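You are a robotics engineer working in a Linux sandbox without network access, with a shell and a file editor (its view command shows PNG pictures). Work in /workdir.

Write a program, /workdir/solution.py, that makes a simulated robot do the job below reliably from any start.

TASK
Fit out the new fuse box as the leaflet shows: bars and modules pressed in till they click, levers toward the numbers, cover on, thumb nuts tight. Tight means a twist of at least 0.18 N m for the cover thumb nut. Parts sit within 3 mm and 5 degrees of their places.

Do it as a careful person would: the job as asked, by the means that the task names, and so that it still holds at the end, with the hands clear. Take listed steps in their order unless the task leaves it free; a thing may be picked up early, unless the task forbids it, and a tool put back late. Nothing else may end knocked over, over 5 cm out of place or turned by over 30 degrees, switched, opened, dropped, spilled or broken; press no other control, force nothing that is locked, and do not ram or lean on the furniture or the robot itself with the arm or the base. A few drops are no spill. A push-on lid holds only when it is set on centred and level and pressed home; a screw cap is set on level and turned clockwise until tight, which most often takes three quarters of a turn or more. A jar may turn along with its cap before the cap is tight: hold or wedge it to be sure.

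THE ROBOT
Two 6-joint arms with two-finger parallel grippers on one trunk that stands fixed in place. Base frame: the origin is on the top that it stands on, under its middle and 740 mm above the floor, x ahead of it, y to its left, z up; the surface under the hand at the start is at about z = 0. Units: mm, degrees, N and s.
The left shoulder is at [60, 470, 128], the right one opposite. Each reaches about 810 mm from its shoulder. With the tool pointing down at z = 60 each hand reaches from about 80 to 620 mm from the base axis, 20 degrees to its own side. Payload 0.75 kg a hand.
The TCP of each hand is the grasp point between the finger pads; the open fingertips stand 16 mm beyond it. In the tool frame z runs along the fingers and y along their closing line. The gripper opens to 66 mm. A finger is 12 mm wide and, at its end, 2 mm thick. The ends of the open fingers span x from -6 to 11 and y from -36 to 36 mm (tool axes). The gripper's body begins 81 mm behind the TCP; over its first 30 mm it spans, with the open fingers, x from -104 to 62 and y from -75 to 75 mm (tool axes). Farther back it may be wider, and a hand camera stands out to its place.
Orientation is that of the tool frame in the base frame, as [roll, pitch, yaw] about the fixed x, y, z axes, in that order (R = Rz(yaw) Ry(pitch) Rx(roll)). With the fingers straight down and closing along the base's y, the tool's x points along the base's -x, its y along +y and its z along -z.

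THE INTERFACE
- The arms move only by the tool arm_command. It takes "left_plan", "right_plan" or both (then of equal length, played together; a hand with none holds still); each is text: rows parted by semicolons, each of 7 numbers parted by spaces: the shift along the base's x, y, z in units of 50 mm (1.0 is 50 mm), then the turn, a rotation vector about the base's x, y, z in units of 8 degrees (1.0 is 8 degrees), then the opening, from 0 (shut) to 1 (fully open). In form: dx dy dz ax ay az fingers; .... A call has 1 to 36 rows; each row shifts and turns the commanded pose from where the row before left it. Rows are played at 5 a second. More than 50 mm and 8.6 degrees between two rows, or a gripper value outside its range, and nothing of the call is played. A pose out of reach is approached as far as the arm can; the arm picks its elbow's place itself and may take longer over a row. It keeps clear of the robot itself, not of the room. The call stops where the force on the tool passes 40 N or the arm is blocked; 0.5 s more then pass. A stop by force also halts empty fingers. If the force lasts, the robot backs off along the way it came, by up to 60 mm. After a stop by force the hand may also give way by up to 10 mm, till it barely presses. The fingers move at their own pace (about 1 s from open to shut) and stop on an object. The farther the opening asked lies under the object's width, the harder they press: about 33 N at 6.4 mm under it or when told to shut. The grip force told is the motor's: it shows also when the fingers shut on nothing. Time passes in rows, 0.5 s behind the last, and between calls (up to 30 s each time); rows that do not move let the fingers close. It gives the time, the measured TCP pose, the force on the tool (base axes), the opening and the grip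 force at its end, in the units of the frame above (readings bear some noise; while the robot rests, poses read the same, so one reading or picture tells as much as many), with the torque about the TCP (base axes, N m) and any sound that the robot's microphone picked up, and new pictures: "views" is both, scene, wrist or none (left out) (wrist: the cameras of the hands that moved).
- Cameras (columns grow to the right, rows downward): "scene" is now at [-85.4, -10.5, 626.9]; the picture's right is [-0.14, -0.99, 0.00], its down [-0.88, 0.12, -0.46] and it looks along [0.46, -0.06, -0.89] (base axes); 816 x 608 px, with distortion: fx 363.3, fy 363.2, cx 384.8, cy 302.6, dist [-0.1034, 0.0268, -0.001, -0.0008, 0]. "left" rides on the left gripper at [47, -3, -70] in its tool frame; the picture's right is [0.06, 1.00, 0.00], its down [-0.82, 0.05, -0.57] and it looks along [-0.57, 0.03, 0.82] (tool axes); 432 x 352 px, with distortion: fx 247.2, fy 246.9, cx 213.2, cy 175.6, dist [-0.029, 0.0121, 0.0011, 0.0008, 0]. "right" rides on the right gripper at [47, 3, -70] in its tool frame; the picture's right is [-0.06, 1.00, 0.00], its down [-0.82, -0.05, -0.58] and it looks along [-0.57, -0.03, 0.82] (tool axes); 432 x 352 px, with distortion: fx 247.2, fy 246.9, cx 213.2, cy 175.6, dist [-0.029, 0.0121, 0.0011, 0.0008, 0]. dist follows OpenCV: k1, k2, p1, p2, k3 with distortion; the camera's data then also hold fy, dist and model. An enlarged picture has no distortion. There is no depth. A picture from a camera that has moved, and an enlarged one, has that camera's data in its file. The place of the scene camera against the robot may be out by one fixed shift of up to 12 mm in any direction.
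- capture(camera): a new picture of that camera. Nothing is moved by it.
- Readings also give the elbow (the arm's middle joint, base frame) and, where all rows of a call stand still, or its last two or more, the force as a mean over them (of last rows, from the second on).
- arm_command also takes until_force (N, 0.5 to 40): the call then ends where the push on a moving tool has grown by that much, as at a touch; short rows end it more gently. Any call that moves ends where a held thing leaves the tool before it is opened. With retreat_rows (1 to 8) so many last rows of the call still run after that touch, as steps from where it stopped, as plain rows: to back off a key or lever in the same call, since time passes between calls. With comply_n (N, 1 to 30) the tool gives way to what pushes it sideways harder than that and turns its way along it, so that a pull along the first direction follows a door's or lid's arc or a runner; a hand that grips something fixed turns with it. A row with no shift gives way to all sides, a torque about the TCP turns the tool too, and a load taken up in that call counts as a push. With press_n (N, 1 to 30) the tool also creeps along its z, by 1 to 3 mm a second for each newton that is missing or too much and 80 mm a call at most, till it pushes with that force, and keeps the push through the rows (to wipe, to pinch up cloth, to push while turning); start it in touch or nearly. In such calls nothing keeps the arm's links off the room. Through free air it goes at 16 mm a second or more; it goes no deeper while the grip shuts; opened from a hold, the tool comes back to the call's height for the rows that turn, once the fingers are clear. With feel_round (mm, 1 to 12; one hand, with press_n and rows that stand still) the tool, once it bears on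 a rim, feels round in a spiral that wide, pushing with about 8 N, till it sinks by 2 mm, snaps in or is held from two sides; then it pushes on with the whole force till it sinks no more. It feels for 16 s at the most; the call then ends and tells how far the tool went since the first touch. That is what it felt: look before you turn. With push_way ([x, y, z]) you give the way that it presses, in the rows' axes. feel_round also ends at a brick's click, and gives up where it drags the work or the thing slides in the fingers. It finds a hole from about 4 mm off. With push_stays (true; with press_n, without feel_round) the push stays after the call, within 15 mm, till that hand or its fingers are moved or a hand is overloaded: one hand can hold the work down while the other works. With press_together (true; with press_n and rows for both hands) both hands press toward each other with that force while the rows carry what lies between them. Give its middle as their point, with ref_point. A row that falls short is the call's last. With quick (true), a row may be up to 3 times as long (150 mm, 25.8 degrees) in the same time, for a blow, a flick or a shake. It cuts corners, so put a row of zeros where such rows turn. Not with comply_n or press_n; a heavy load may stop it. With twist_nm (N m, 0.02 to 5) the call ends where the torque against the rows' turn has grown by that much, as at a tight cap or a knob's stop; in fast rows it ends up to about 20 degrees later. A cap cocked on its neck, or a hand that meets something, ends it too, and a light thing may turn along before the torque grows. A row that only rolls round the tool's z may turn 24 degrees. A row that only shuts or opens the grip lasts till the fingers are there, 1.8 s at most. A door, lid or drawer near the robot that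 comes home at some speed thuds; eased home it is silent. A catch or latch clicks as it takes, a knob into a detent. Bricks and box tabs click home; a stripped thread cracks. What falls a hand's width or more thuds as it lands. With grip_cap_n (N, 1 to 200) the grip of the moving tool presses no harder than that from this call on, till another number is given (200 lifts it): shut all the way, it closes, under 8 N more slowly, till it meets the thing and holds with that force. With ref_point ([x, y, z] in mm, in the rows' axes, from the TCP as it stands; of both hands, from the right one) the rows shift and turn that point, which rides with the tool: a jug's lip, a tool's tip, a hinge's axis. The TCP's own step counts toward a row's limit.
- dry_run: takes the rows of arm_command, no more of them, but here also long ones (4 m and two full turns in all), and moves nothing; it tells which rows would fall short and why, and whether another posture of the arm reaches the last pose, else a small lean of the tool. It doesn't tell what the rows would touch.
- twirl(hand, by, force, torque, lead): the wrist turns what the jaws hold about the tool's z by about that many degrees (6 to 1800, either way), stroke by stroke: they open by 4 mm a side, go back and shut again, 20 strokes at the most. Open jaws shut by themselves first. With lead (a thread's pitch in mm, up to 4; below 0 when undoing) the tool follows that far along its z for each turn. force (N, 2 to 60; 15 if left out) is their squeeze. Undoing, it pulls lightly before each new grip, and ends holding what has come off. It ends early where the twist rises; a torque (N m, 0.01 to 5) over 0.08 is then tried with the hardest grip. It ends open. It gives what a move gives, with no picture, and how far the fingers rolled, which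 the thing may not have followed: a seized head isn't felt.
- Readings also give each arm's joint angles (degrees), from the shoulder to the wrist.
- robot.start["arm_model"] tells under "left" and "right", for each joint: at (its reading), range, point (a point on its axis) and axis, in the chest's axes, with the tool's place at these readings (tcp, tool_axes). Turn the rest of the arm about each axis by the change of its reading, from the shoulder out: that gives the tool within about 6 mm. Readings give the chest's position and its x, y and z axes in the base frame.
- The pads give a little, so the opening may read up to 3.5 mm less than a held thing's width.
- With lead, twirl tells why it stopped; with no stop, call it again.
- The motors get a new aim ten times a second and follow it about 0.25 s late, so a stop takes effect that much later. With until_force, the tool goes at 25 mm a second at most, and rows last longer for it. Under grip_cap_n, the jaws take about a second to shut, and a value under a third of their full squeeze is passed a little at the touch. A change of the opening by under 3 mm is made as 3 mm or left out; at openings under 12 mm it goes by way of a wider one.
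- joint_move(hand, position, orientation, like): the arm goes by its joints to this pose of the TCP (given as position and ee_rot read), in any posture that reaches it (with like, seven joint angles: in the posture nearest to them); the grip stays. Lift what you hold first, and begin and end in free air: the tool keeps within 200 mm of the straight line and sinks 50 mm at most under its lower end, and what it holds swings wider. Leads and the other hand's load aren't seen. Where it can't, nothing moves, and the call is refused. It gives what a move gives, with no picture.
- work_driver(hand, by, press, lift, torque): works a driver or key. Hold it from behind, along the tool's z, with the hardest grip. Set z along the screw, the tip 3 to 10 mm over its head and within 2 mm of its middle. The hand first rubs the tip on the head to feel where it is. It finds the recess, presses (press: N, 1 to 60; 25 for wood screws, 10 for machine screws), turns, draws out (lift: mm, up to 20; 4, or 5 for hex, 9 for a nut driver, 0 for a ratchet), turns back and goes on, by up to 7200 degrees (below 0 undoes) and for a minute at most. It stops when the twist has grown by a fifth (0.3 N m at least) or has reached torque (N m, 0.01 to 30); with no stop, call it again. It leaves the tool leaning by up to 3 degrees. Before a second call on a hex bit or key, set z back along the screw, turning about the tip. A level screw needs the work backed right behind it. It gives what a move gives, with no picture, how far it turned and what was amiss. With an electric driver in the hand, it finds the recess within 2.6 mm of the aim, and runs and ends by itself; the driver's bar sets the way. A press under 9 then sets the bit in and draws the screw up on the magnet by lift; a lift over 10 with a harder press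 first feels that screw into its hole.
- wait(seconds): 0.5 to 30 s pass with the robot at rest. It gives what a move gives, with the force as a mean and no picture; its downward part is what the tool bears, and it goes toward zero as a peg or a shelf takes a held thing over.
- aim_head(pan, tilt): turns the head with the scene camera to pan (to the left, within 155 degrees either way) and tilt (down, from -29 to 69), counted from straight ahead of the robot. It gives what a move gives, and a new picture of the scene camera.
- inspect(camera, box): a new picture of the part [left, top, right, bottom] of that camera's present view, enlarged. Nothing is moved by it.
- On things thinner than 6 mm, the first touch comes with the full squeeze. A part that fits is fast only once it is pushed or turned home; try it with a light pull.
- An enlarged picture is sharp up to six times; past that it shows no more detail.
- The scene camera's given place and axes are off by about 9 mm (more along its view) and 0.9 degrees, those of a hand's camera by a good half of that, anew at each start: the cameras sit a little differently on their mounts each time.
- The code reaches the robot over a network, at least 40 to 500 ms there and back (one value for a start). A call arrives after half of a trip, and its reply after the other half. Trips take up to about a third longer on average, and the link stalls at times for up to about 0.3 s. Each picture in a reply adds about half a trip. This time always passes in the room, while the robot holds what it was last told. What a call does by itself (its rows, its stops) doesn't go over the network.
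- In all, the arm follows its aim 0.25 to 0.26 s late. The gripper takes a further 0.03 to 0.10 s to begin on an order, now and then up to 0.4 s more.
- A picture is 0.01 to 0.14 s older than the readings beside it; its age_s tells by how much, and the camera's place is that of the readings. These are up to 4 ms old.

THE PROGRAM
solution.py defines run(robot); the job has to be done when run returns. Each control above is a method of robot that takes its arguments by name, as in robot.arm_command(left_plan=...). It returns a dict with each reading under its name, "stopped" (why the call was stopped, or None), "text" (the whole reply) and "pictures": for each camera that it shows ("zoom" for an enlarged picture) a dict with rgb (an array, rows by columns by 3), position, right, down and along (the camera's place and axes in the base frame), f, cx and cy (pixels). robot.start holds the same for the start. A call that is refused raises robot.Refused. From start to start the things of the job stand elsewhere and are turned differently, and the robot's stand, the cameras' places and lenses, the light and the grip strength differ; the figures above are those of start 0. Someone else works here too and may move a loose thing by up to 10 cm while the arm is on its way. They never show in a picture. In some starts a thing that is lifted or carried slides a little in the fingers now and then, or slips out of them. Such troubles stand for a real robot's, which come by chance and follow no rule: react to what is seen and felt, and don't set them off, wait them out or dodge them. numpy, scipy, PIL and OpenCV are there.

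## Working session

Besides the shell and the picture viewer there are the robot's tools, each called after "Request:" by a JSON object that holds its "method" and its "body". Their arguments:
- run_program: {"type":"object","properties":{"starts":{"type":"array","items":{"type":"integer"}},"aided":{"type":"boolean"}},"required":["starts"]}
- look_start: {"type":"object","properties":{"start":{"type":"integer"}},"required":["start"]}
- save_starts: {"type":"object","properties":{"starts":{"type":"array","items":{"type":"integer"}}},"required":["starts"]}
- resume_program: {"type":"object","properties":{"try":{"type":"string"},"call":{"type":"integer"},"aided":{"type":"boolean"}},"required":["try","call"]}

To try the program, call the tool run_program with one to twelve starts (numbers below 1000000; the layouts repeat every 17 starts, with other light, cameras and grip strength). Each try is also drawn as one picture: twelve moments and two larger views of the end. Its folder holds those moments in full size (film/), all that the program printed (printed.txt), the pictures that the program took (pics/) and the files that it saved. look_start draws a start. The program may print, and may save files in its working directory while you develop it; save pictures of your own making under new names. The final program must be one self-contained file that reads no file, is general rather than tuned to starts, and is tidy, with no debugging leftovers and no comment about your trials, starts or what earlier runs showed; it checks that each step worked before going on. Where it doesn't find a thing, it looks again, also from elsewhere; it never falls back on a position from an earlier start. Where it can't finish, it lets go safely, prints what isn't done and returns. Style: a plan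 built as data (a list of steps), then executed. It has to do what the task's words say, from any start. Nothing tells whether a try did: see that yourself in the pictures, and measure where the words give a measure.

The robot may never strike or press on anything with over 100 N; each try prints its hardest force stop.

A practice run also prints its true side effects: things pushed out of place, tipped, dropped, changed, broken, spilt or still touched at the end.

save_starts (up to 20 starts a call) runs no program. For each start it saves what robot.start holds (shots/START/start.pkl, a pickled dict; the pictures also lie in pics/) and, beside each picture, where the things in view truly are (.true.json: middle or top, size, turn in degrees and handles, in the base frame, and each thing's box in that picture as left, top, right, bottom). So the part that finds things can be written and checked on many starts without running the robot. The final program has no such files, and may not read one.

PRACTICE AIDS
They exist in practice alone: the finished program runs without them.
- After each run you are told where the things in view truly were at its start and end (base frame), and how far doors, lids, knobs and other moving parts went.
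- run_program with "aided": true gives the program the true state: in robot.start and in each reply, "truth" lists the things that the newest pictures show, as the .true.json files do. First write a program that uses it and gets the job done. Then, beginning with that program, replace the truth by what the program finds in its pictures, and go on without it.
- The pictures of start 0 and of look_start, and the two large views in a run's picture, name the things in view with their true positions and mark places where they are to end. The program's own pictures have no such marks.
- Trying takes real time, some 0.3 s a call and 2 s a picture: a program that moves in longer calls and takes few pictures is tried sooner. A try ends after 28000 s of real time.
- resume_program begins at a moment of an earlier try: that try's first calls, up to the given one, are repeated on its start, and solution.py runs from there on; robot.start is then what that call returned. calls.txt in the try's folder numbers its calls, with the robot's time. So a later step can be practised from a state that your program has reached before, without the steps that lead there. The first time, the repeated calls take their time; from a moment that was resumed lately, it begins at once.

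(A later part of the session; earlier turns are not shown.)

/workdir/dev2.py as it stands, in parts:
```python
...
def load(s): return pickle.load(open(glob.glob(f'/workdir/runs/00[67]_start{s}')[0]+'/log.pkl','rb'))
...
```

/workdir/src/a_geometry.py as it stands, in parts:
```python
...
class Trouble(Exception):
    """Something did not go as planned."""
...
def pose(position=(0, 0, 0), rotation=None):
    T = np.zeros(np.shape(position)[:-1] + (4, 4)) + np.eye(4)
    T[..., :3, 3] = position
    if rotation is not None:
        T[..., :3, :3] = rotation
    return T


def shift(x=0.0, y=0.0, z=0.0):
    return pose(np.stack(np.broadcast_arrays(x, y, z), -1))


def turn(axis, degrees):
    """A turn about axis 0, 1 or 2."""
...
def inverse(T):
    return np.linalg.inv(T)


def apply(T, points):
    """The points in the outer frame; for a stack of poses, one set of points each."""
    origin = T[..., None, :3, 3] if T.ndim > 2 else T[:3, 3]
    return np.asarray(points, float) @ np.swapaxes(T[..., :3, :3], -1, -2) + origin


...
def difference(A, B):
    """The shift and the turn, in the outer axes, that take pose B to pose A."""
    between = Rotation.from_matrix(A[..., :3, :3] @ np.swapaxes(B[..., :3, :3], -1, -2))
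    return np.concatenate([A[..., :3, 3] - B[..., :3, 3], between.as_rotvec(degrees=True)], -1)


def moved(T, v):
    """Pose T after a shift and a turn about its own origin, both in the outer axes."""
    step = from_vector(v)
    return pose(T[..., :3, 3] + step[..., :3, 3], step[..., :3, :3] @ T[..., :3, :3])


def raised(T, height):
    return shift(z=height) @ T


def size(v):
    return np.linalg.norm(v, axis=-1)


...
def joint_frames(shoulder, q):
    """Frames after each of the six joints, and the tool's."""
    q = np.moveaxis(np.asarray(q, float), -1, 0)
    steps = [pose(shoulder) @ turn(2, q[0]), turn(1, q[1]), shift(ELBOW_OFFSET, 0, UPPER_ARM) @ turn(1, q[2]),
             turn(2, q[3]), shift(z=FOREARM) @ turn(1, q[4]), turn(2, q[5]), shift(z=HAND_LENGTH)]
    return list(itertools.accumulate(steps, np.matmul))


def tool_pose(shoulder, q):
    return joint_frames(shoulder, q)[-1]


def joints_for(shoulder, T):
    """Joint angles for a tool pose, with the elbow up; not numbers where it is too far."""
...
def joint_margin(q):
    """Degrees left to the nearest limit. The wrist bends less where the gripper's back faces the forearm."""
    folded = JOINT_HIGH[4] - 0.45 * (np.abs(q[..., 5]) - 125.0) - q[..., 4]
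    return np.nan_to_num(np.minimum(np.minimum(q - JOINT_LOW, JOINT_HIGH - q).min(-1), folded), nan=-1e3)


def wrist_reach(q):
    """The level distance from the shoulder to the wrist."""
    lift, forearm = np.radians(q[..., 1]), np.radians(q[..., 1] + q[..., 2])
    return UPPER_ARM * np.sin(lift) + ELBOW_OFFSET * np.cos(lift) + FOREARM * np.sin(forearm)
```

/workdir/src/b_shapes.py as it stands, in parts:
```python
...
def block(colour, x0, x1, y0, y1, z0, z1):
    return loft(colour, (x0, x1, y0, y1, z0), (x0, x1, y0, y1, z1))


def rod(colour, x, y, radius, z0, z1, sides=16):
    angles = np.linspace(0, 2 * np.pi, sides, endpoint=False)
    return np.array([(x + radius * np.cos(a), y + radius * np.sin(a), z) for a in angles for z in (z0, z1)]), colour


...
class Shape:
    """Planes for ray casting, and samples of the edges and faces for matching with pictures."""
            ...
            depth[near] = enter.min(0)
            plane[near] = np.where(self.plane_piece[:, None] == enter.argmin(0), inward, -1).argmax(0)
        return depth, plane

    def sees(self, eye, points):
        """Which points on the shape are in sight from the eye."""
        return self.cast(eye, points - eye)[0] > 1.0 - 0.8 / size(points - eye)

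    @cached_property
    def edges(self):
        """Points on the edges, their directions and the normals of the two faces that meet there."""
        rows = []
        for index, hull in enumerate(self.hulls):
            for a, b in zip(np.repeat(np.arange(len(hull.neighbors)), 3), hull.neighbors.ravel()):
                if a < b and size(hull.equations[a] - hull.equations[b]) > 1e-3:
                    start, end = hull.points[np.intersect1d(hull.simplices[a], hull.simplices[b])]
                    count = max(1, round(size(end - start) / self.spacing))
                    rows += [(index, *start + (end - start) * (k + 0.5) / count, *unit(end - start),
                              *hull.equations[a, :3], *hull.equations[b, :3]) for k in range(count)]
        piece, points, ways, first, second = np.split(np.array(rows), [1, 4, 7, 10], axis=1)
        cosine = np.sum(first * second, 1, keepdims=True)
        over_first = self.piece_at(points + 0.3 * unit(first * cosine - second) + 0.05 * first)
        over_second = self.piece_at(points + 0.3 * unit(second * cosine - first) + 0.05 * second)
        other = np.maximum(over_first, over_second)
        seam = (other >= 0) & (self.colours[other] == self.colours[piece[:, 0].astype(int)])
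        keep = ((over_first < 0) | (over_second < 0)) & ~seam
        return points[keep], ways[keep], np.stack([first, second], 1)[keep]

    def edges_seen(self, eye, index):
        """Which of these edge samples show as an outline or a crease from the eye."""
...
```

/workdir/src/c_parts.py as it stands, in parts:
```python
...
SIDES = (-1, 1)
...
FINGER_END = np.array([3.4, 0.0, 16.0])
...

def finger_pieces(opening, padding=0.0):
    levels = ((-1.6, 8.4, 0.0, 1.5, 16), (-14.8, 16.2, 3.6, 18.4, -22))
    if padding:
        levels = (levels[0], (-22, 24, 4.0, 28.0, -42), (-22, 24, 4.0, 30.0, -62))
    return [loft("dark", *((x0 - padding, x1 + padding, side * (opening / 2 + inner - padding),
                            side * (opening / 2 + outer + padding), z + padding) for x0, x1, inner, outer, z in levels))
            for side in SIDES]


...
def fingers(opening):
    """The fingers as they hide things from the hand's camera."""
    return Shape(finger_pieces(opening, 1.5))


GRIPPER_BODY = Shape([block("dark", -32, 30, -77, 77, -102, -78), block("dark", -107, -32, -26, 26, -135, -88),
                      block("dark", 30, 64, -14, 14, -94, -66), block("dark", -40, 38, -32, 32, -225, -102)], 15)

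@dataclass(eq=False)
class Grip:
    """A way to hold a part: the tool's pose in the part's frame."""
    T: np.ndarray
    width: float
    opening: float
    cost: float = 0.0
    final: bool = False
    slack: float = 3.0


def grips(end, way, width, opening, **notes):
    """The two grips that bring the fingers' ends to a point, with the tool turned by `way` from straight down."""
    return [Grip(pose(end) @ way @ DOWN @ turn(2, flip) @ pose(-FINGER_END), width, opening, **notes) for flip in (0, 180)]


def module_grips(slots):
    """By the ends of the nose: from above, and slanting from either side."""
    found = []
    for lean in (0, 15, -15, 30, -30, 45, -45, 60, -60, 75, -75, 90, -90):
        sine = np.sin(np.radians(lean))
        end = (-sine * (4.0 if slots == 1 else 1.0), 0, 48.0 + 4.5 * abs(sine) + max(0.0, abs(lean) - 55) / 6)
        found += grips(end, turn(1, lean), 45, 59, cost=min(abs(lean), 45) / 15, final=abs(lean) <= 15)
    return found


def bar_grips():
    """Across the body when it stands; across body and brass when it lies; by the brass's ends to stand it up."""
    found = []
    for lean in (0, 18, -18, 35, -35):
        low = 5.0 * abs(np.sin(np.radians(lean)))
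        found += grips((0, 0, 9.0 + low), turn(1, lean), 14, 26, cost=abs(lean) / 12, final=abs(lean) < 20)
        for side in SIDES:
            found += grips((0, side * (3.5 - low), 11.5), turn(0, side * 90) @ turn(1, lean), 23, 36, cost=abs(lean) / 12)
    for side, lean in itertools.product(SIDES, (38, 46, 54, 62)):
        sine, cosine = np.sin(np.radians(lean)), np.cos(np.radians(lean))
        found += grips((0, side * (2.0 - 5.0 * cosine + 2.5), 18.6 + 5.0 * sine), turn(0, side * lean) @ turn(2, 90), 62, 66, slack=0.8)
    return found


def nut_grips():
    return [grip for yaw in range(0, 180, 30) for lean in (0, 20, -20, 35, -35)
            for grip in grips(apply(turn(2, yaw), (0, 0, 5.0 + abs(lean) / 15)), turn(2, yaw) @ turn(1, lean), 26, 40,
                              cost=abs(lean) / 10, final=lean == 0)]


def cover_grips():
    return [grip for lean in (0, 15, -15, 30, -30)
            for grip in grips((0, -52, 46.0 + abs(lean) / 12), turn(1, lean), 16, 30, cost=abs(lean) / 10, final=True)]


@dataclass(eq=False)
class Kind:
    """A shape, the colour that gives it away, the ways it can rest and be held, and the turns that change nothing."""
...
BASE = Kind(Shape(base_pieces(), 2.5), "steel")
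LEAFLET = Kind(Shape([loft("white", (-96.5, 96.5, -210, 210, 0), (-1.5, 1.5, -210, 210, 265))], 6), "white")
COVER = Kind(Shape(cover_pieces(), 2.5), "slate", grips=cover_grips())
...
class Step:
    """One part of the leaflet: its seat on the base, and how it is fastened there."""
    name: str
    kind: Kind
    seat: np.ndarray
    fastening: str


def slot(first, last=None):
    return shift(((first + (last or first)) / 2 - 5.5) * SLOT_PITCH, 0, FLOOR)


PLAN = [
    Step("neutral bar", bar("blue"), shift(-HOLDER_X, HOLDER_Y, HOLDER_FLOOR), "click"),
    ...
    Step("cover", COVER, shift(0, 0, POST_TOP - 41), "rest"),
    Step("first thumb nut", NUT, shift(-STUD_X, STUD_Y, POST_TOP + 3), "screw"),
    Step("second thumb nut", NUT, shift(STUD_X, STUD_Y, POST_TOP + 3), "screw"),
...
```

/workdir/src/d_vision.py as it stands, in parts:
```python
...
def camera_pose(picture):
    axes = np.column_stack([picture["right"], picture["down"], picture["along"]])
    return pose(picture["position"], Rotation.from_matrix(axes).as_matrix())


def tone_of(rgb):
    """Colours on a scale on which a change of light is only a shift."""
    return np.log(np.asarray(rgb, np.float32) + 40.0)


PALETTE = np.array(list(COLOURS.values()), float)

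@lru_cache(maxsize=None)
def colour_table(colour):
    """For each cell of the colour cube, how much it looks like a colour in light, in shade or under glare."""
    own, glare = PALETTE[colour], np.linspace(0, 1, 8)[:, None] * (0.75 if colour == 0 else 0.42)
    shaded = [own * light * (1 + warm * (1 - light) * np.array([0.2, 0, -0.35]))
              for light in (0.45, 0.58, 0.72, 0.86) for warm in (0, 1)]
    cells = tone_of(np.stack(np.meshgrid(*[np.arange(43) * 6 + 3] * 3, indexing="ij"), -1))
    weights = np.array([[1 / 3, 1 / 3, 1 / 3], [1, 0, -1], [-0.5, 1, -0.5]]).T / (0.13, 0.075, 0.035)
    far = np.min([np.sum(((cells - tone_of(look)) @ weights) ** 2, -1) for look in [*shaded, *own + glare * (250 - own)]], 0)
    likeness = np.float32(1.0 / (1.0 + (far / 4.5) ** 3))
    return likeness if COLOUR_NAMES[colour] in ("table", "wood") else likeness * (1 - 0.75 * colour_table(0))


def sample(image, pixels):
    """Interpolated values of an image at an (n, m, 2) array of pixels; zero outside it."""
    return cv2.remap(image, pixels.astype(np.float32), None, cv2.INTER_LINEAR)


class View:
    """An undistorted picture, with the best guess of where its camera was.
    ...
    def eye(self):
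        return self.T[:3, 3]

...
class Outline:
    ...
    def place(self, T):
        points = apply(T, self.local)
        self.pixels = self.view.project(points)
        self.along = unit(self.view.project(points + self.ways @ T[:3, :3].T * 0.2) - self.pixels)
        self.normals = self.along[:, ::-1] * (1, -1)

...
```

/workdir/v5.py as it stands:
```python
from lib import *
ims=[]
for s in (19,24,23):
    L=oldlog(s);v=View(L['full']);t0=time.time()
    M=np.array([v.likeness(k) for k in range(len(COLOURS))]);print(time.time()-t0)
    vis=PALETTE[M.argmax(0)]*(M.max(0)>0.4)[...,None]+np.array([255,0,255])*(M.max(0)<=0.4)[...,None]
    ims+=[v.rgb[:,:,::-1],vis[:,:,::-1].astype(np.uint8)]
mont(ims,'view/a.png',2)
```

View /workdir/view/a.png

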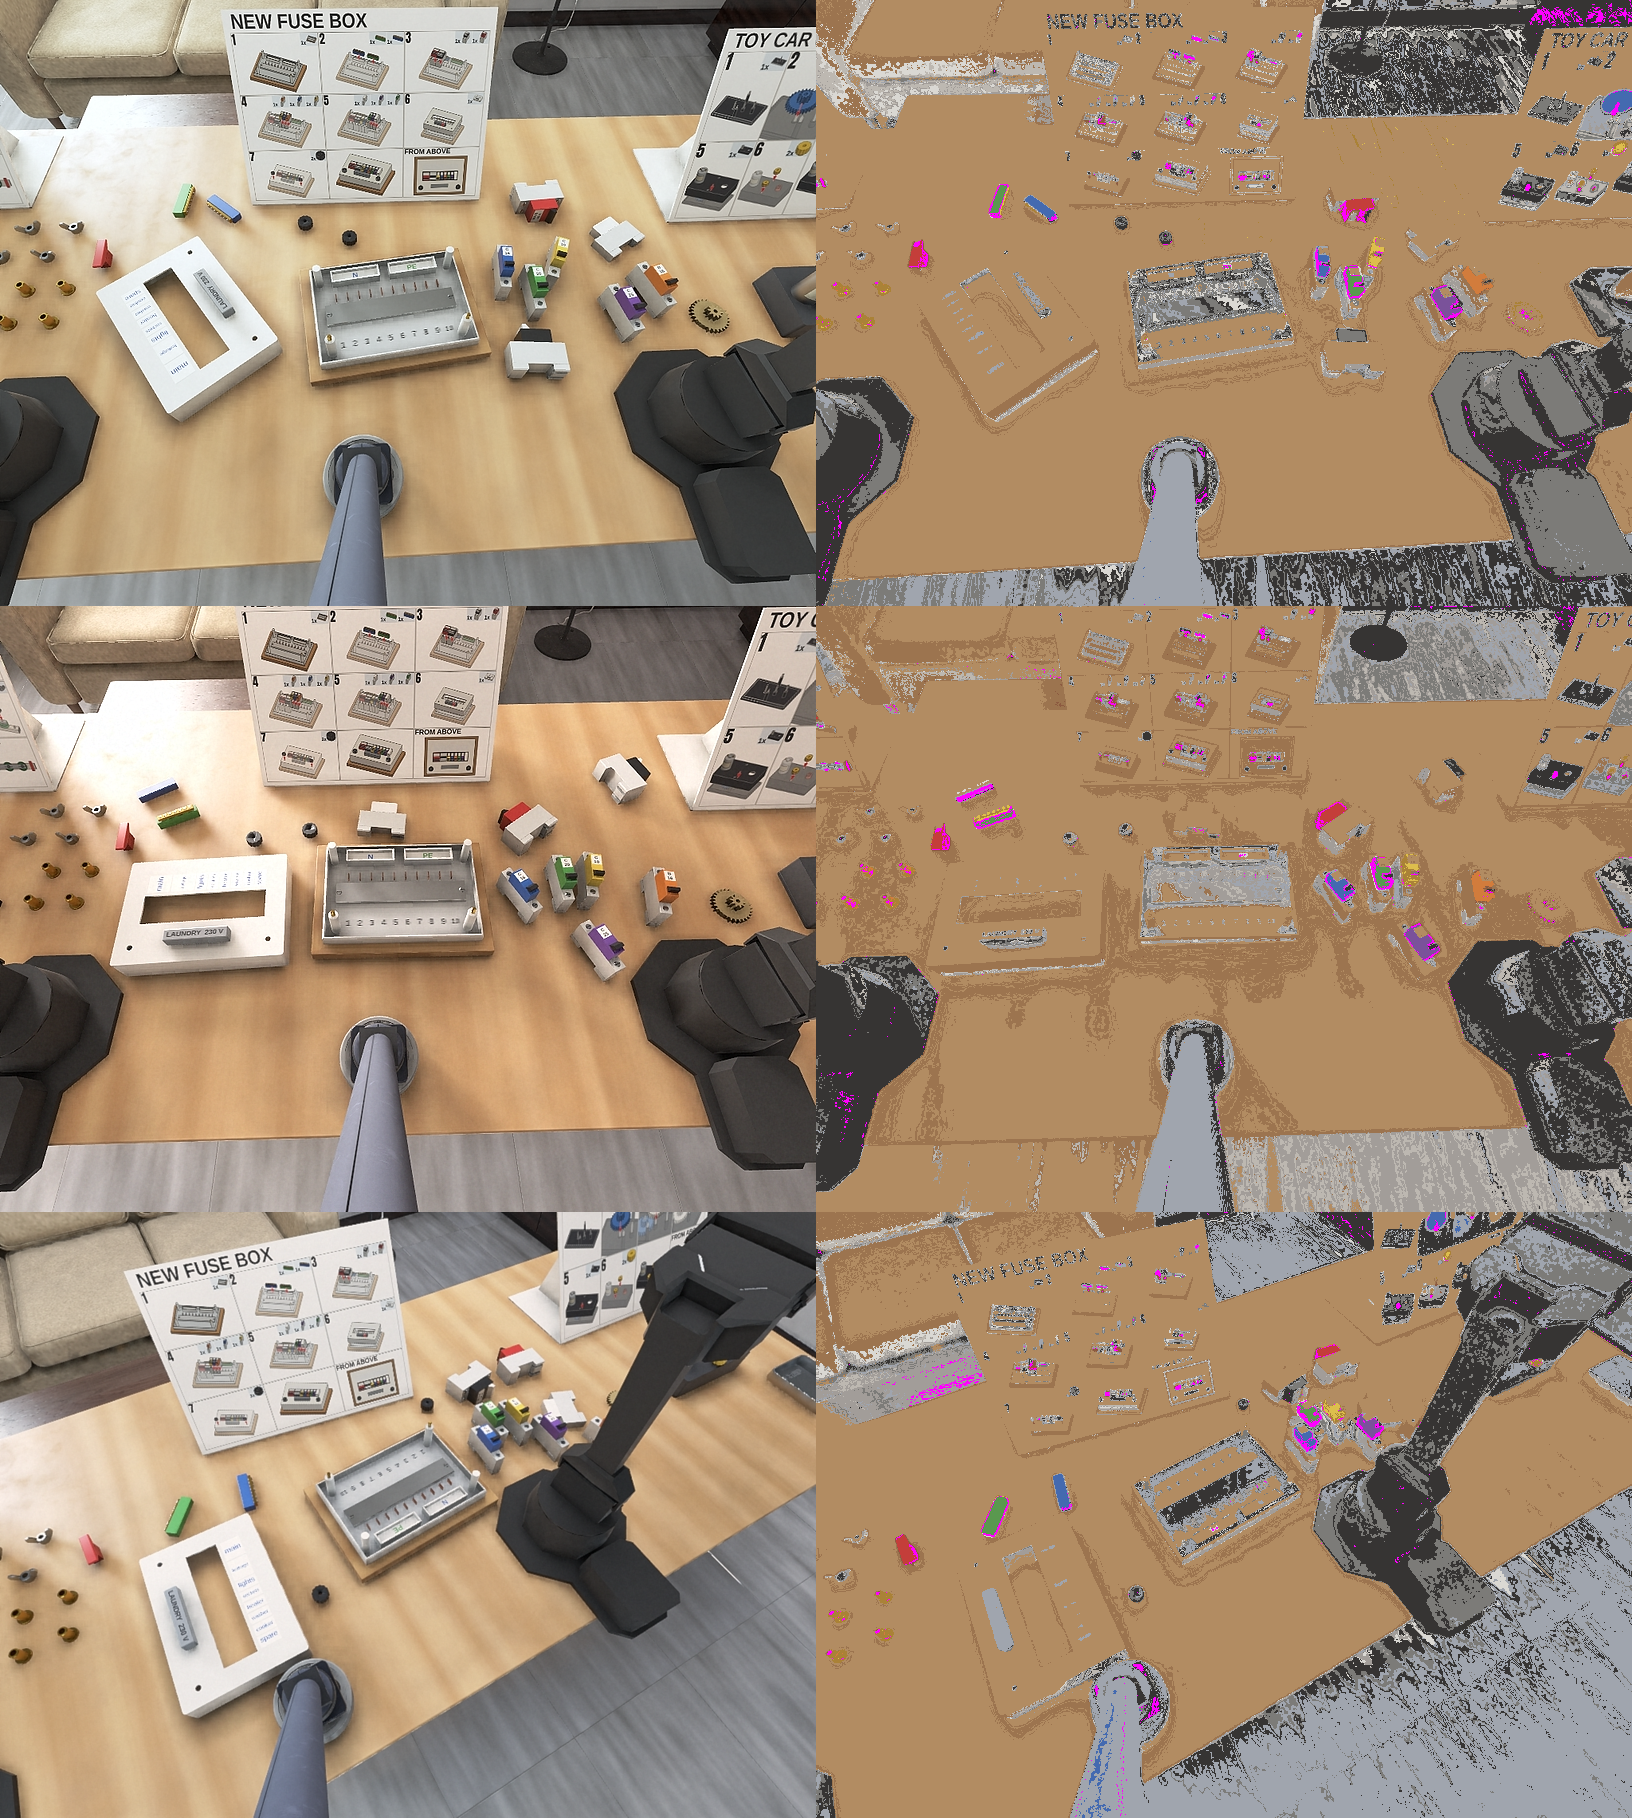

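```bash
cd /workdir && python3 - <<'EOF'
p='src/d_vision.py';s=open(p).read()
a=s.index('@lru_cache(maxsize=None)\ndef colour_table');b=s.index('def sample(image')
s=s[:a]+'''@lru_cache(maxsize=None)
def colour_table(colour):
    """For each cell of the colour cube, how much it looks like a colour in light, in shade or under glare."""
    own, wooden = PALETTE[colour], COLOUR_NAMES[colour] in ("table", "wood")
    looks = [own * light * (1 + warm * (1 - light) * np.array([0.25, 0, -0.35]))
             for light in (0.5, 0.62, 0.75, 0.88) for warm in (0, 1)]
    looks += [own + glare * (250 - own) for glare in np.linspace(0, 0.2 if own.max() < 60 else 0.4, 5)]
    cells = tone_of(np.stack(np.meshgrid(*[np.arange(43) * 6 + 3] * 3, indexing="ij"), -1))
    vivid = 0.0 if wooden else np.ptp(tone_of(own))
    weights = np.array([[1, 1, 1], [1, 0, -1], [-1, 2, -1]]).T / (0.36, 0.07 + 0.06 * vivid, 0.06 + 0.08 * vivid)
    far = np.min([np.sum(((cells - tone_of(look)) @ weights) ** 2, -1) for look in looks], 0)
    likeness = np.float32(1.0 / (1.0 + (far / 4.0) ** 3))
    return likeness if wooden else likeness * (1 - 0.7 * colour_table(0))


'''+s[b:]
open(p,'w').write(s)
EOF
python3 v5.py
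```

```text
0.4933614730834961
0.05865216255187988
0.05305910110473633
```

View /workdir/view/a.png

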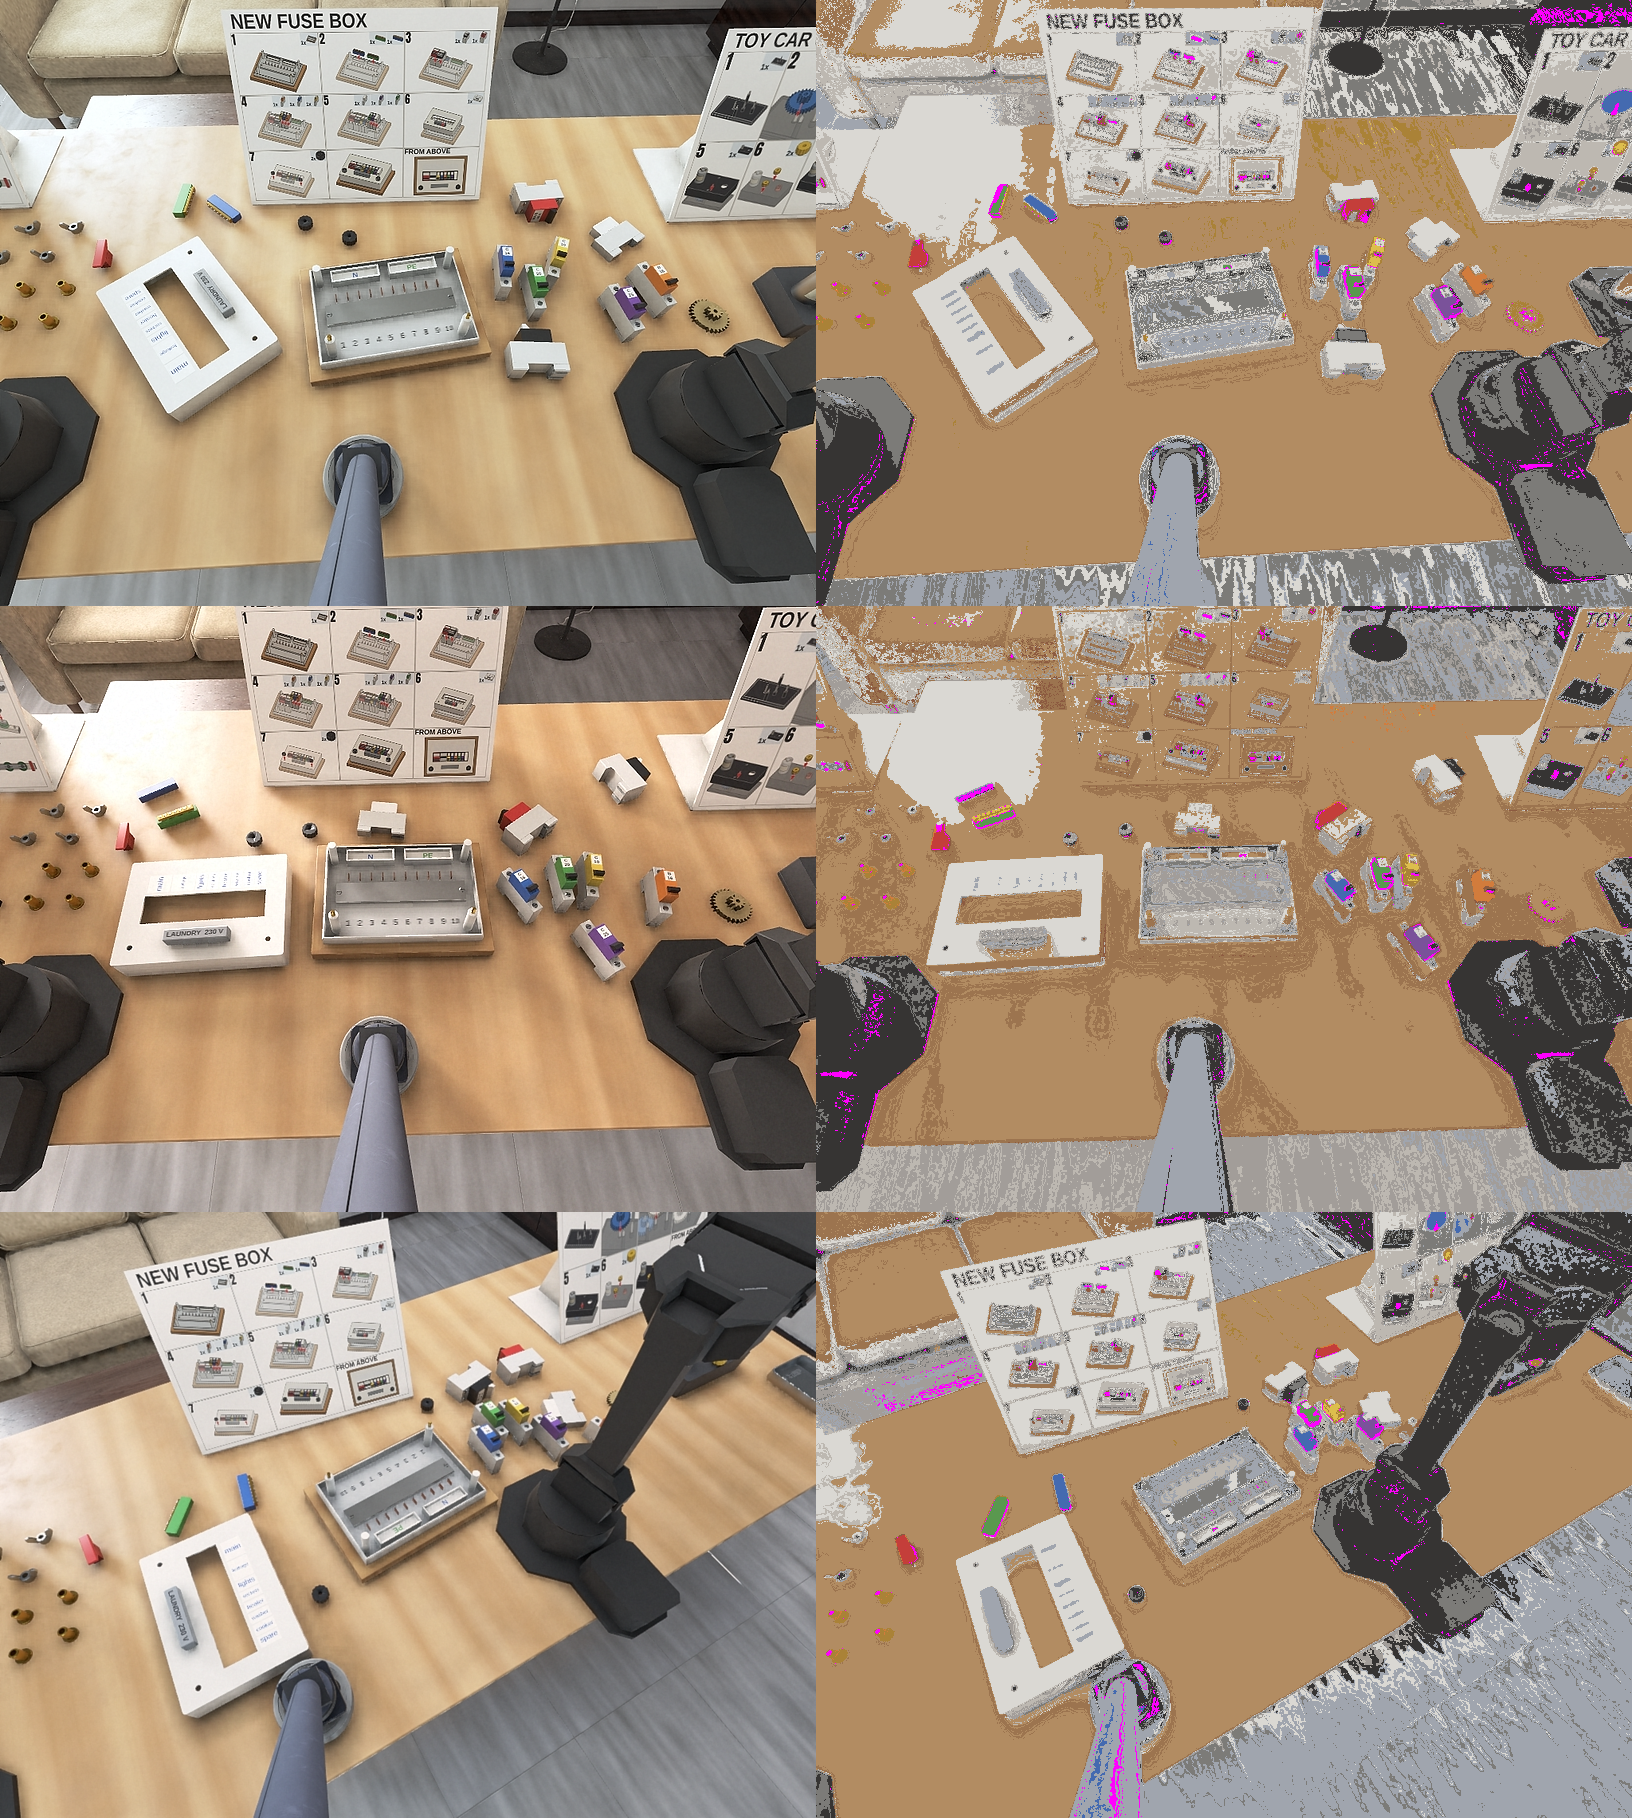

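```bash
cd /workdir && sed -i 's/for light in (0.5, 0.62, 0.75, 0.88) for warm in (0, 1)\]/for light in (0.5, 0.62, 0.75, 0.88, 1.0 if np.ptp(own) < 85 else 0.36) for warm in (0, 1)]/' src/d_vision.py
cat > src/e_arm.py <<'EOF'


# ---------------------------------------------------------------------------
# An arm: its soft joints, the errors of its readings and its camera
# ---------------------------------------------------------------------------

FULL_OPENING, ROW_SHIFT, ROW_TURN, MOST_ROWS = 66.0, 45.0, 8.2, 36
TUCKED = np.array([0.0, -15.0, 80.0, 0.0, 105.0, 0.0])


def friction(q):
    """How far each joint trails its aim."""
    return np.array([0.12, 0.15 + 0.0013 * wrist_reach(q), 0.42, 0.21, 0.23, 0.12])


def sag(q):
    """How far each joint hangs beyond its aim."""
    return wrist_reach(q) * np.array([0, 0.0038, -0.0018, 0, 0, 0])


def steps_between(a, b, step=ROW_SHIFT, angle=ROW_TURN):
    """Evenly spaced poses after a, up to b."""
    change = difference(b, a)
    count = int(np.ceil(max(size(change[:3]) / step, size(change[3:]) / angle, 1e-6)))
    return moved(a, np.arange(1, count + 1)[:, None] / count * change)


def joint_steps(shoulder, corners, step=36.0, angle=7.2):
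    """Joint angles along straight lines between the corners, evenly spaced in the tool's motion."""
    fine = np.vstack([np.linspace(a, b, 24, endpoint=False) for a, b in zip(corners, corners[1:])] + [corners[-1]])
    poses = tool_pose(shoulder, fine)
    change = difference(poses[1:], poses[:-1])
    effort = np.r_[0, np.cumsum(np.maximum(size(change[:, :3]) / step, size(change[:, 3:]) / angle) + 1e-6)]
    marks = np.linspace(0, effort[-1], int(np.ceil(effort[-1])) + 1)[1:]
    return np.column_stack([np.interp(marks, effort, joint) for joint in fine.T])


class Arm:
    """Poses and joint angles are the true ones, as far as they are known, unless they are called `read`."""

    def __init__(self, robot, hand):
        self.robot, self.hand, self.reply = robot, hand, robot.start
        self.side = 1 if hand == "left" else -1
        self.read_mount = inverse(self.read_pose) @ camera_pose(robot.start["pictures"][hand])
        self.offsets, self.shoulder, self.mount = np.zeros(6), SHOULDERS[hand], self.read_mount
        self.opening, self.lead = FULL_OPENING, np.zeros(6)
        self.load = None

    @property
    def read_pose(self):
        rotation = Rotation.from_euler("xyz", self.reply[self.hand + "_ee_rot"], degrees=True)
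        return pose(self.reply[self.hand + "_position"], rotation.as_matrix())

    @property
    def joints(self):
        return joints_for(SHOULDERS[self.hand], self.read_pose) + self.offsets

    @property
    def tool(self):
        return tool_pose(self.shoulder, self.joints)

    @property
    def width(self):
        return self.reply[self.hand + "_gripper_width"]

    def note(self, reply):
        self.reply = reply
        return reply

    def rows(self, path):
        """Rows for a list of joint angles. Each joint's aim leads it by as much as friction holds it back."""
        def aim():
            return tool_pose(SHOULDERS[self.hand], last - self.offsets + self.lead - sag(last))

        last = self.joints
        aims = [aim()]
        for q in path:
            moving = np.abs(q - last) > 0.06
            self.lead, last = np.where(moving, np.sign(q - last) * friction(q), self.lead), np.where(moving, q, last)
            aims += list(steps_between(aims[-1], aim()))
        aims = np.array(aims)
        return np.c_[difference(aims[1:], aims[:-1]) / (50, 50, 50, 8, 8, 8), np.full(len(aims) - 1, self.opening / FULL_OPENING)]

    def still(self, count):
        return np.tile([0, 0, 0, 0, 0, 0, self.opening / FULL_OPENING], (count, 1))

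    def play(self, rows, **options):
        for first in range(0, len(rows), MOST_ROWS):
            if self.note(self.robot.arm_command(**{self.hand + "_plan": as_text(rows[first:first + MOST_ROWS])}, **options))["stopped"]:
                break
        return self.reply

    def follow(self, path, rest=1, **options):
        """Goes through a list of joint angles. Being stopped is trouble, unless the options ask for a stop."""
        if joint_margin(path).min() < -8:
            raise Trouble("the place is out of reach")
        self.play(np.vstack([self.rows(path), self.still(rest)]), **options)
        self.lead = np.clip(self.lead + path[-1] - self.joints, -friction(path[-1]), friction(path[-1]))
        if self.reply["stopped"] and not options:
            raise Trouble(f"the {self.hand} arm was stopped ({self.reply['stopped']})")
        return self.reply

    def glide(self, *poses, step=25.0, **options):
        """Goes in straight lines through the poses."""
        corners = [self.tool, *poses]
        line = np.vstack([steps_between(a, b, step, 6.0) for a, b in zip(corners, corners[1:])])
        return self.follow(joints_for(self.shoulder, line), **options)

    def settle(self, T, within=0.7, tries=3):
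        """Nudges the tool to a pose, till the fingers' ends are that near it."""
        for _ in range(tries):
            if size(apply(self.tool, FINGER_END) - apply(T, FINGER_END)) > within or size(difference(T, self.tool)[3:]) > 0.6:
                self.glide(T)

    def set_opening(self, opening, **options):
        self.opening = min(opening, FULL_OPENING)
        return self.play(self.still(2), **options)

    def look(self):
        """A view from the hand's camera, and the joint angles read with it."""
        height, width = self.robot.start["pictures"][self.hand]["rgb"].shape[:2]
        picture = self.robot.inspect(camera=self.hand, box=[0, 0, width, height])["pictures"]["zoom"]
        read = joints_for(SHOULDERS[self.hand], camera_pose(picture) @ inverse(self.read_mount))
        return View(picture, tool_pose(self.shoulder, read + self.offsets) @ self.mount), read


def as_text(rows):
    return ";".join(" ".join(f"{value:.5f}" for value in row) for row in rows)
EOF
cat > src/f_planning.py <<'EOF'


# ---------------------------------------------------------------------------
# Room to move in
# ---------------------------------------------------------------------------

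CELL, MAP_LOW, MAP_SHAPE = 2.5, np.array([-350.0, -1200.0]), (470, 960)
LEVELS = np.r_[0:100:3, 102:320:12, 700]
LEVEL_AT = np.searchsorted(LEVELS, np.arange(701), side="right") - 1
FIXTURES = [(Shape([rod("steel", 0, 0, 52, 0, 40), block("steel", -150, 28, -28, 28, 0, 700)]), np.eye(4)),
            *((Shape([rod("dark", 0, 0, 112, 0, 22), rod("dark", 0, 0, 68, 0, 180)]), shift(*place[:2])) for place in SHOULDERS.values())]


def cells_of(points):
    return np.clip((points[..., :2] - MAP_LOW) / CELL + 0.5, 0, np.array(MAP_SHAPE) - 1).astype(np.int32)


def relief(things):
    """The height of the things over each cell of the table."""
    heights = np.zeros(MAP_SHAPE, np.float32)
    for shape, T in things:
        for vertices, _ in shape.pieces:
            points = apply(T, vertices)
            cells = cells_of(points)
            low, high = cells.min(0), cells.max(0) + 1
            patch = np.zeros(high - low, np.float32)
            cv2.fillConvexPoly(patch, cv2.convexHull((cells - low)[:, ::-1].copy()), float(points[:, 2].max()))
            heights[low[0]:high[0], low[1]:high[1]] = np.maximum(heights[low[0]:high[0], low[1]:high[1]], patch)
    return heights


class Room:
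    """Tells how far points are from all that stands on the table; everything counts as reaching down to it."""

    def __init__(self, heights):
        self.distances = np.zeros((len(LEVELS), *MAP_SHAPE), np.uint8)
        below = np.full(MAP_SHAPE, 200.0, np.float32)
        for index, level in enumerate(LEVELS):
            beside = cv2.distanceTransform(np.uint8(heights <= level), cv2.DIST_L2, 3) * CELL
            below = np.minimum(np.clip(beside - CELL / 2, 0, 200), below + 1.5 * (level - LEVELS[max(index - 1, 0)]))
            self.distances[index] = below

    def round(self, poses, points):
        """For each pose, the least distance of the points that ride with it, and the height of the lowest."""
        points = apply(np.float32(poses), points).astype(np.float32)
        cells, levels = cells_of(points), LEVEL_AT[np.clip(points[..., 2], 0, 700).astype(np.int32)]
        return self.distances[levels, cells[..., 0], cells[..., 1]].min(-1).astype(float), points[..., 2].min(-1)

    def for_hand(self, tools, opening):
        """The room round the fingers, and round the gripper's body."""
        round_fingers, lowest_finger = self.round(tools, finger_cloud(opening))
        round_body, lowest = self.round(tools, GRIPPER_BODY.cloud)
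        return np.where(lowest_finger > 0.5, round_fingers, 0), np.minimum(round_body, 1.5 * lowest)

    def for_forearm(self, shoulder, q):
        return self.round(joint_frames(shoulder, q)[3], np.outer(np.arange(0, 301, 30), (0, 0, 1)))[0] - 38


@lru_cache(maxsize=None)
def finger_cloud(opening):
    return Shape(finger_pieces(opening, whole=True), 7).cloud


def passage(arm, room, end):
    """Joint angles for a way to `end` that keeps the hand and its load clear of everything."""
    def clearance(path):
        tools = tool_pose(arm.shoulder, path)
        rooms = [*room.for_hand(tools, max(round(arm.width), round(arm.opening))), room.for_forearm(arm.shoulder, path)]
        if arm.load:
            rooms += room.round(tools @ arm.load.in_hand, arm.load.shape.cloud)
        return np.minimum(np.min(rooms, 0), 3 * joint_margin(path) + 24)

    def tucked(q, share):
        return q + share * (np.r_[q[0], TUCKED[1:5], q[5]] - q)

    start, shares = arm.joints, (0, 0.2, 0.4, 0.7, 1, 1.3)
    ways = [[start, tucked(start, a), tucked(end, b), end] for a, b in sorted(itertools.product(shares, shares), key=sum)]
    for _ in range(120):
        first, last = tucked(start, RANDOM.uniform(0, 1.2)), tucked(end, RANDOM.uniform(0, 1.2))
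        between = tucked(start + RANDOM.uniform(0, 1, 6) * (end - start), 1) + RANDOM.normal(0, 1, 6) * (10, 15, 15, 10, 10, 40)
        ways.append([start, first, between, last, end])
    at_ends, best = clearance(np.array([start, end])), (-np.inf, None)
    for corners in ways:
        path = joint_steps(arm.shoulder, corners, 12.0, 4.0)
        count = np.arange(len(path))
        wanted = np.minimum(28, np.minimum(at_ends[0] + 2 * count, at_ends[1] + 2 * count[::-1]) - 3)
        best = max(best, ((clearance(path) - wanted).min(), corners), key=lambda way: way[0])
        if best[0] >= 0:
            break
    if best[0] < -18:
        raise Trouble(f"there is no free way for the {arm.hand} arm")
    return joint_steps(arm.shoulder, best[1])


# ---------------------------------------------------------------------------
# Routes: how a part gets to its seat, by way of other places on the table where one grip won't do
# ---------------------------------------------------------------------------

@dataclass
class Leg:
    """One arm takes the part with one grip and brings it to a pose."""
    arm: Arm
    grip: Grip
    to: np.ndarray
    final: bool
    cost: float


def shortfall(value, least, ample):
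    """A cost that rises from 0 to 1 as the value sinks from ample to least, and has no end below that."""
    return np.where(value < least, np.inf, np.clip((ample - value) / (ample - least), 0, 1) ** 2)


def grip_costs(arm, grip, poses, room, lift, at_seat=False):
    """How awkward it is for an arm to have this grip on a part at each of the poses."""
    tools = poses @ grip.T
    q = joints_for(arm.shoulder, tools)
    margin = np.minimum(joint_margin(q), joint_margin(joints_for(arm.shoulder, raised(tools, lift))) + 2)
    costs = np.where(tools[:, 2, 2] < -0.3, 3 * shortfall(margin, 3, 16), np.inf)
    fine = np.isfinite(costs)
    if fine.any():
        round_fingers, round_body = room.for_hand(tools[fine], grip.opening)
        costs[fine] += 6 * shortfall(np.minimum(round_body, room.for_forearm(arm.shoulder, q[fine])), 6, 24)
        costs[fine] += (wrist_reach(q[fine]) / 560) ** 4 + (tools[fine, 2, 2] + 1) * 3
        if not at_seat:
            costs[fine] += 6 * shortfall(round_fingers, 2, 14)
    return costs


def resting_places(kind, room, count=450):
    """Free poses on the table, and the cost of their lack of room."""
    places = RANDOM.uniform((40, -640, 0), (560, 640, 0), (8 * count, 3))
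    rests = kind.rests[RANDOM.integers(len(kind.rests), size=len(places)) * (RANDOM.random(len(places)) < 0.75)]
    poses = pose(places) @ turn(2, RANDOM.uniform(0, 360, len(places))) @ rests
    costs = 3 * shortfall(room.round(poses, kind.shape.cloud)[0], 10, 35)
    chosen = np.argsort(costs + RANDOM.uniform(0, 3, len(costs)))[:min(count, np.isfinite(costs).sum())]
    return poses[chosen], costs[chosen]


def route(arms, step, start, seat, room, failed=()):
    """The first leg of the best way for a part from its pose to its seat. `failed` lists grips to be shunned."""
    kind, holds = step.kind, list(itertools.product(arms, step.kind.grips))
    places, cramped = resting_places(kind, room)
    seats = seat @ turn(2, np.array(kind.symmetries, float))
    at_start = np.array([grip_costs(arm, grip, start[None], room, 45)[0] + 4 * failed.count(grip) for arm, grip in holds])
    at_seats = np.array([grip_costs(arm, grip, seats, room, step.lift, True) + grip.seat_cost for arm, grip in holds])
    per_leg = np.array([12 + grip.cost for _, grip in holds])
    direct = at_start + per_leg + at_seats.min(1)
    costs, ends = at_seats, seats
    if direct.min() > 24:
        at_places = np.array([grip_costs(arm, grip, places, room, 70) for arm, grip in holds])
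        onward = at_seats.min(1)
        for _ in range(4):
            from_place = (at_places + (per_leg + onward)[:, None]).min(0) + cramped
            onward = np.minimum(onward, (at_places + from_place).min(1, initial=np.inf))
        costs, ends = np.hstack([at_seats, at_places + from_place]), np.vstack([seats, places])
    total = (at_start + per_leg)[:, None] + costs + size(ends[:, :3, 3] - start[:3, 3]) / 400
    hold, end = np.unravel_index(total.argmin(), total.shape)
    if not np.isfinite(total[hold, end]):
        raise Trouble("no grip brings it toward its seat")
    return Leg(*holds[hold], ends[end], end < len(seats), total[hold, end])
EOF
python3 - <<'EOF'
p='src/b_shapes.py';s=open(p).read()
s=s.replace('''    @cached_property
    def edges(self):''','''    @cached_property
    def cloud(self):
        """Points all over the surface, for telling how near the shape comes to other things."""
        spacing = max(self.spacing, self.span / 22)
        points = [self.vertices]
        for hull in self.hulls:
            for a, b, c in hull.points[hull.simplices]:
                count = int(max(size(b - a), size(c - a), size(c - b)) / spacing * 1.5) + 1
                points.append([a + (i * (b - a) + j * (c - a)) / count for i in range(count + 1) for j in range(count + 1 - i)])
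        points = np.vstack(points)
        return points[np.unique(np.floor(points / spacing), axis=0, return_index=True)[1]]

    @cached_property
    def edges(self):''')
open(p,'w').write(s)
p='src/c_parts.py';s=open(p).read()
s=s.replace('''def finger_pieces(opening, padding=0.0):''','''def finger_pieces(opening, padding=0.0, whole=False):''').replace('    if padding:\n','    if whole:\n').replace('finger_pieces(opening, 1.5)','finger_pieces(opening, 1.5, True)')
s=s.replace('''    cost: float = 0.0
    final: bool = False
    slack: float = 3.0
''','''    cost: float = 0.0
    seat_cost: float = np.inf
''')
a=s.index('def module_grips');b=s.index('@dataclass(eq=False)\nclass Kind')
s=s[:a]+'''def module_grips(slots):
    """By the ends of the nose: from above, and slanting from either side."""
    found = []
    for lean in (0, 15, -15, 30, -30, 45, -45, 60, -60, 75, -75, 90, -90):
        sine = np.sin(np.radians(lean))
        end = (-sine * (4.0 if slots == 1 else 1.0), 0, 50.0 + 2.5 * abs(sine) + max(0.0, abs(lean) - 55) / 6)
        found += grips(end, turn(1, lean), 45, 59, seat_cost={0: 0, 15: 8}.get(lean, np.inf))
    return found


def bar_grips():
    """Across the body when it stands; across body and brass when it lies; by the brass's ends to stand it up."""
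    found = []
    for lean in (0, 18, -18, 35, -35):
        low = 5.0 * abs(np.sin(np.radians(lean)))
        found += grips((0, 0, 11.5 + low), turn(1, lean), 14, 26, seat_cost={0: 0, 18: 8}.get(abs(lean), np.inf))
        for side in SIDES:
            found += grips((0, side * (3.5 - low), 11.5), turn(0, side * 90) @ turn(1, lean), 23, 36)
    for side, lean in itertools.product(SIDES, (30, 38, 46, 54, 62)):
        sine, cosine = np.sin(np.radians(lean)), np.cos(np.radians(lean))
        found += grips((0, side * (4.5 - 5.0 * cosine), 18.6 + 5.0 * sine), turn(0, side * lean) @ turn(2, 90), 62, 66)
    return found


def nut_grips():
    return [grip for yaw in range(0, 180, 30) for lean in (0, 20, -20, 35, -35)
            for grip in grips(apply(turn(2, yaw), (0, 0, 5.0 + abs(lean) / 15)), turn(2, yaw) @ turn(1, lean), 26, 40,
                              seat_cost=np.inf if lean else 0)]


def cover_grips():
    return [grip for lean in (0, 15, -15, 30, -30)
            for grip in grips((0, -52, 46.0 + abs(lean) / 12), turn(1, lean), 16, 30, seat_cost=abs(lean) / 5)]


'''+s[b:]
s=s.replace('''    fastening: str

''','''    fastening: str

    @property
    def lift(self):
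        """How high over its seat the part passes over the others."""
        return {"bar": 55, "module": 82, "cover": 80, "nut": 35}[self.fastening]

''')
for n,f in(('bar\\("','bar'),('module\\(','module')):
    import re
    s=re.sub(r'(Step\(.*'+n+r'.*)"click"',r'\1"'+f+'"',s)
s=s.replace('"rest")','"cover")').replace('"screw")','"nut")')
s=s.replace('''LEAFLET = Kind(''','''LEAFLET_STEPS = Shape([block("white", -half, half, -212, 212, 0, 275 - 2.7 * half) for half in np.arange(7, 100, 5)])
LEAFLET = Kind(''')
open(p,'w').write(s)
EOF
cat > v6.py <<'EOF'
from lib import *
import json
class R: pass
def fakearms(start):
    r=R();r.start=start;return [Arm(r,h) for h in('left','right')]
def layout(k):
    T=json.load(open(glob.glob(f'shots/{k}/pics/*scene.true.json')[0]));return T
print(json.dumps(layout(0))[:600])
EOF
python3 v6.py; ls shots/0 shots/0/pics; ls runs
```

```text
{"time_s": 0.0, "things": [{"name": "fuse box base", "centre": [234.0, -80.0, 42.0], "size": [270.0, 196.0, 83.0], "yaw": -91.0, "tilt": 0, "foot_top_z": [0.0, 83.0], "box": [326, 246, 484, 358]}, {"name": "fuse box cover", "centre": [150.0, 215.0, 31.0], "size": [242.0, 172.0, 62.0], "yaw": -86.0, "tilt": 0, "foot_top_z": [0.0, 62.0], "box": [161, 299, 317, 426]}, {"name": "neutral terminal bar", "centre": [395.0, -48.0, 7.0], "size": [70.0, 14.0, 23.0], "yaw": 124.0, "tilt": 90, "foot_top_z": [0.0, 14.0], "box": [359, 224, 390, 250]}, {"name": "earth terminal bar", "centre": [473.0, 334.0, 7
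shots/0:
pics
start.pkl

shots/0/pics:
000_left.json
000_left.png
000_left.true.json
000_right.json
000_right.png
000_right.true.json
000_scene.json
000_scene.png
000_scene.true.json
002_start1
003_start4
004_start4
005_start4
006_start17
006_start18
006_start19
007_start20
007_start21
007_start22
007_start23
007_start24
007_start25
007_start26
008_start27
008_start30
008_start31
009_start28
009_start29
009_start32
009_start33
010_start28
010_start29
011_start32
011_start33
```

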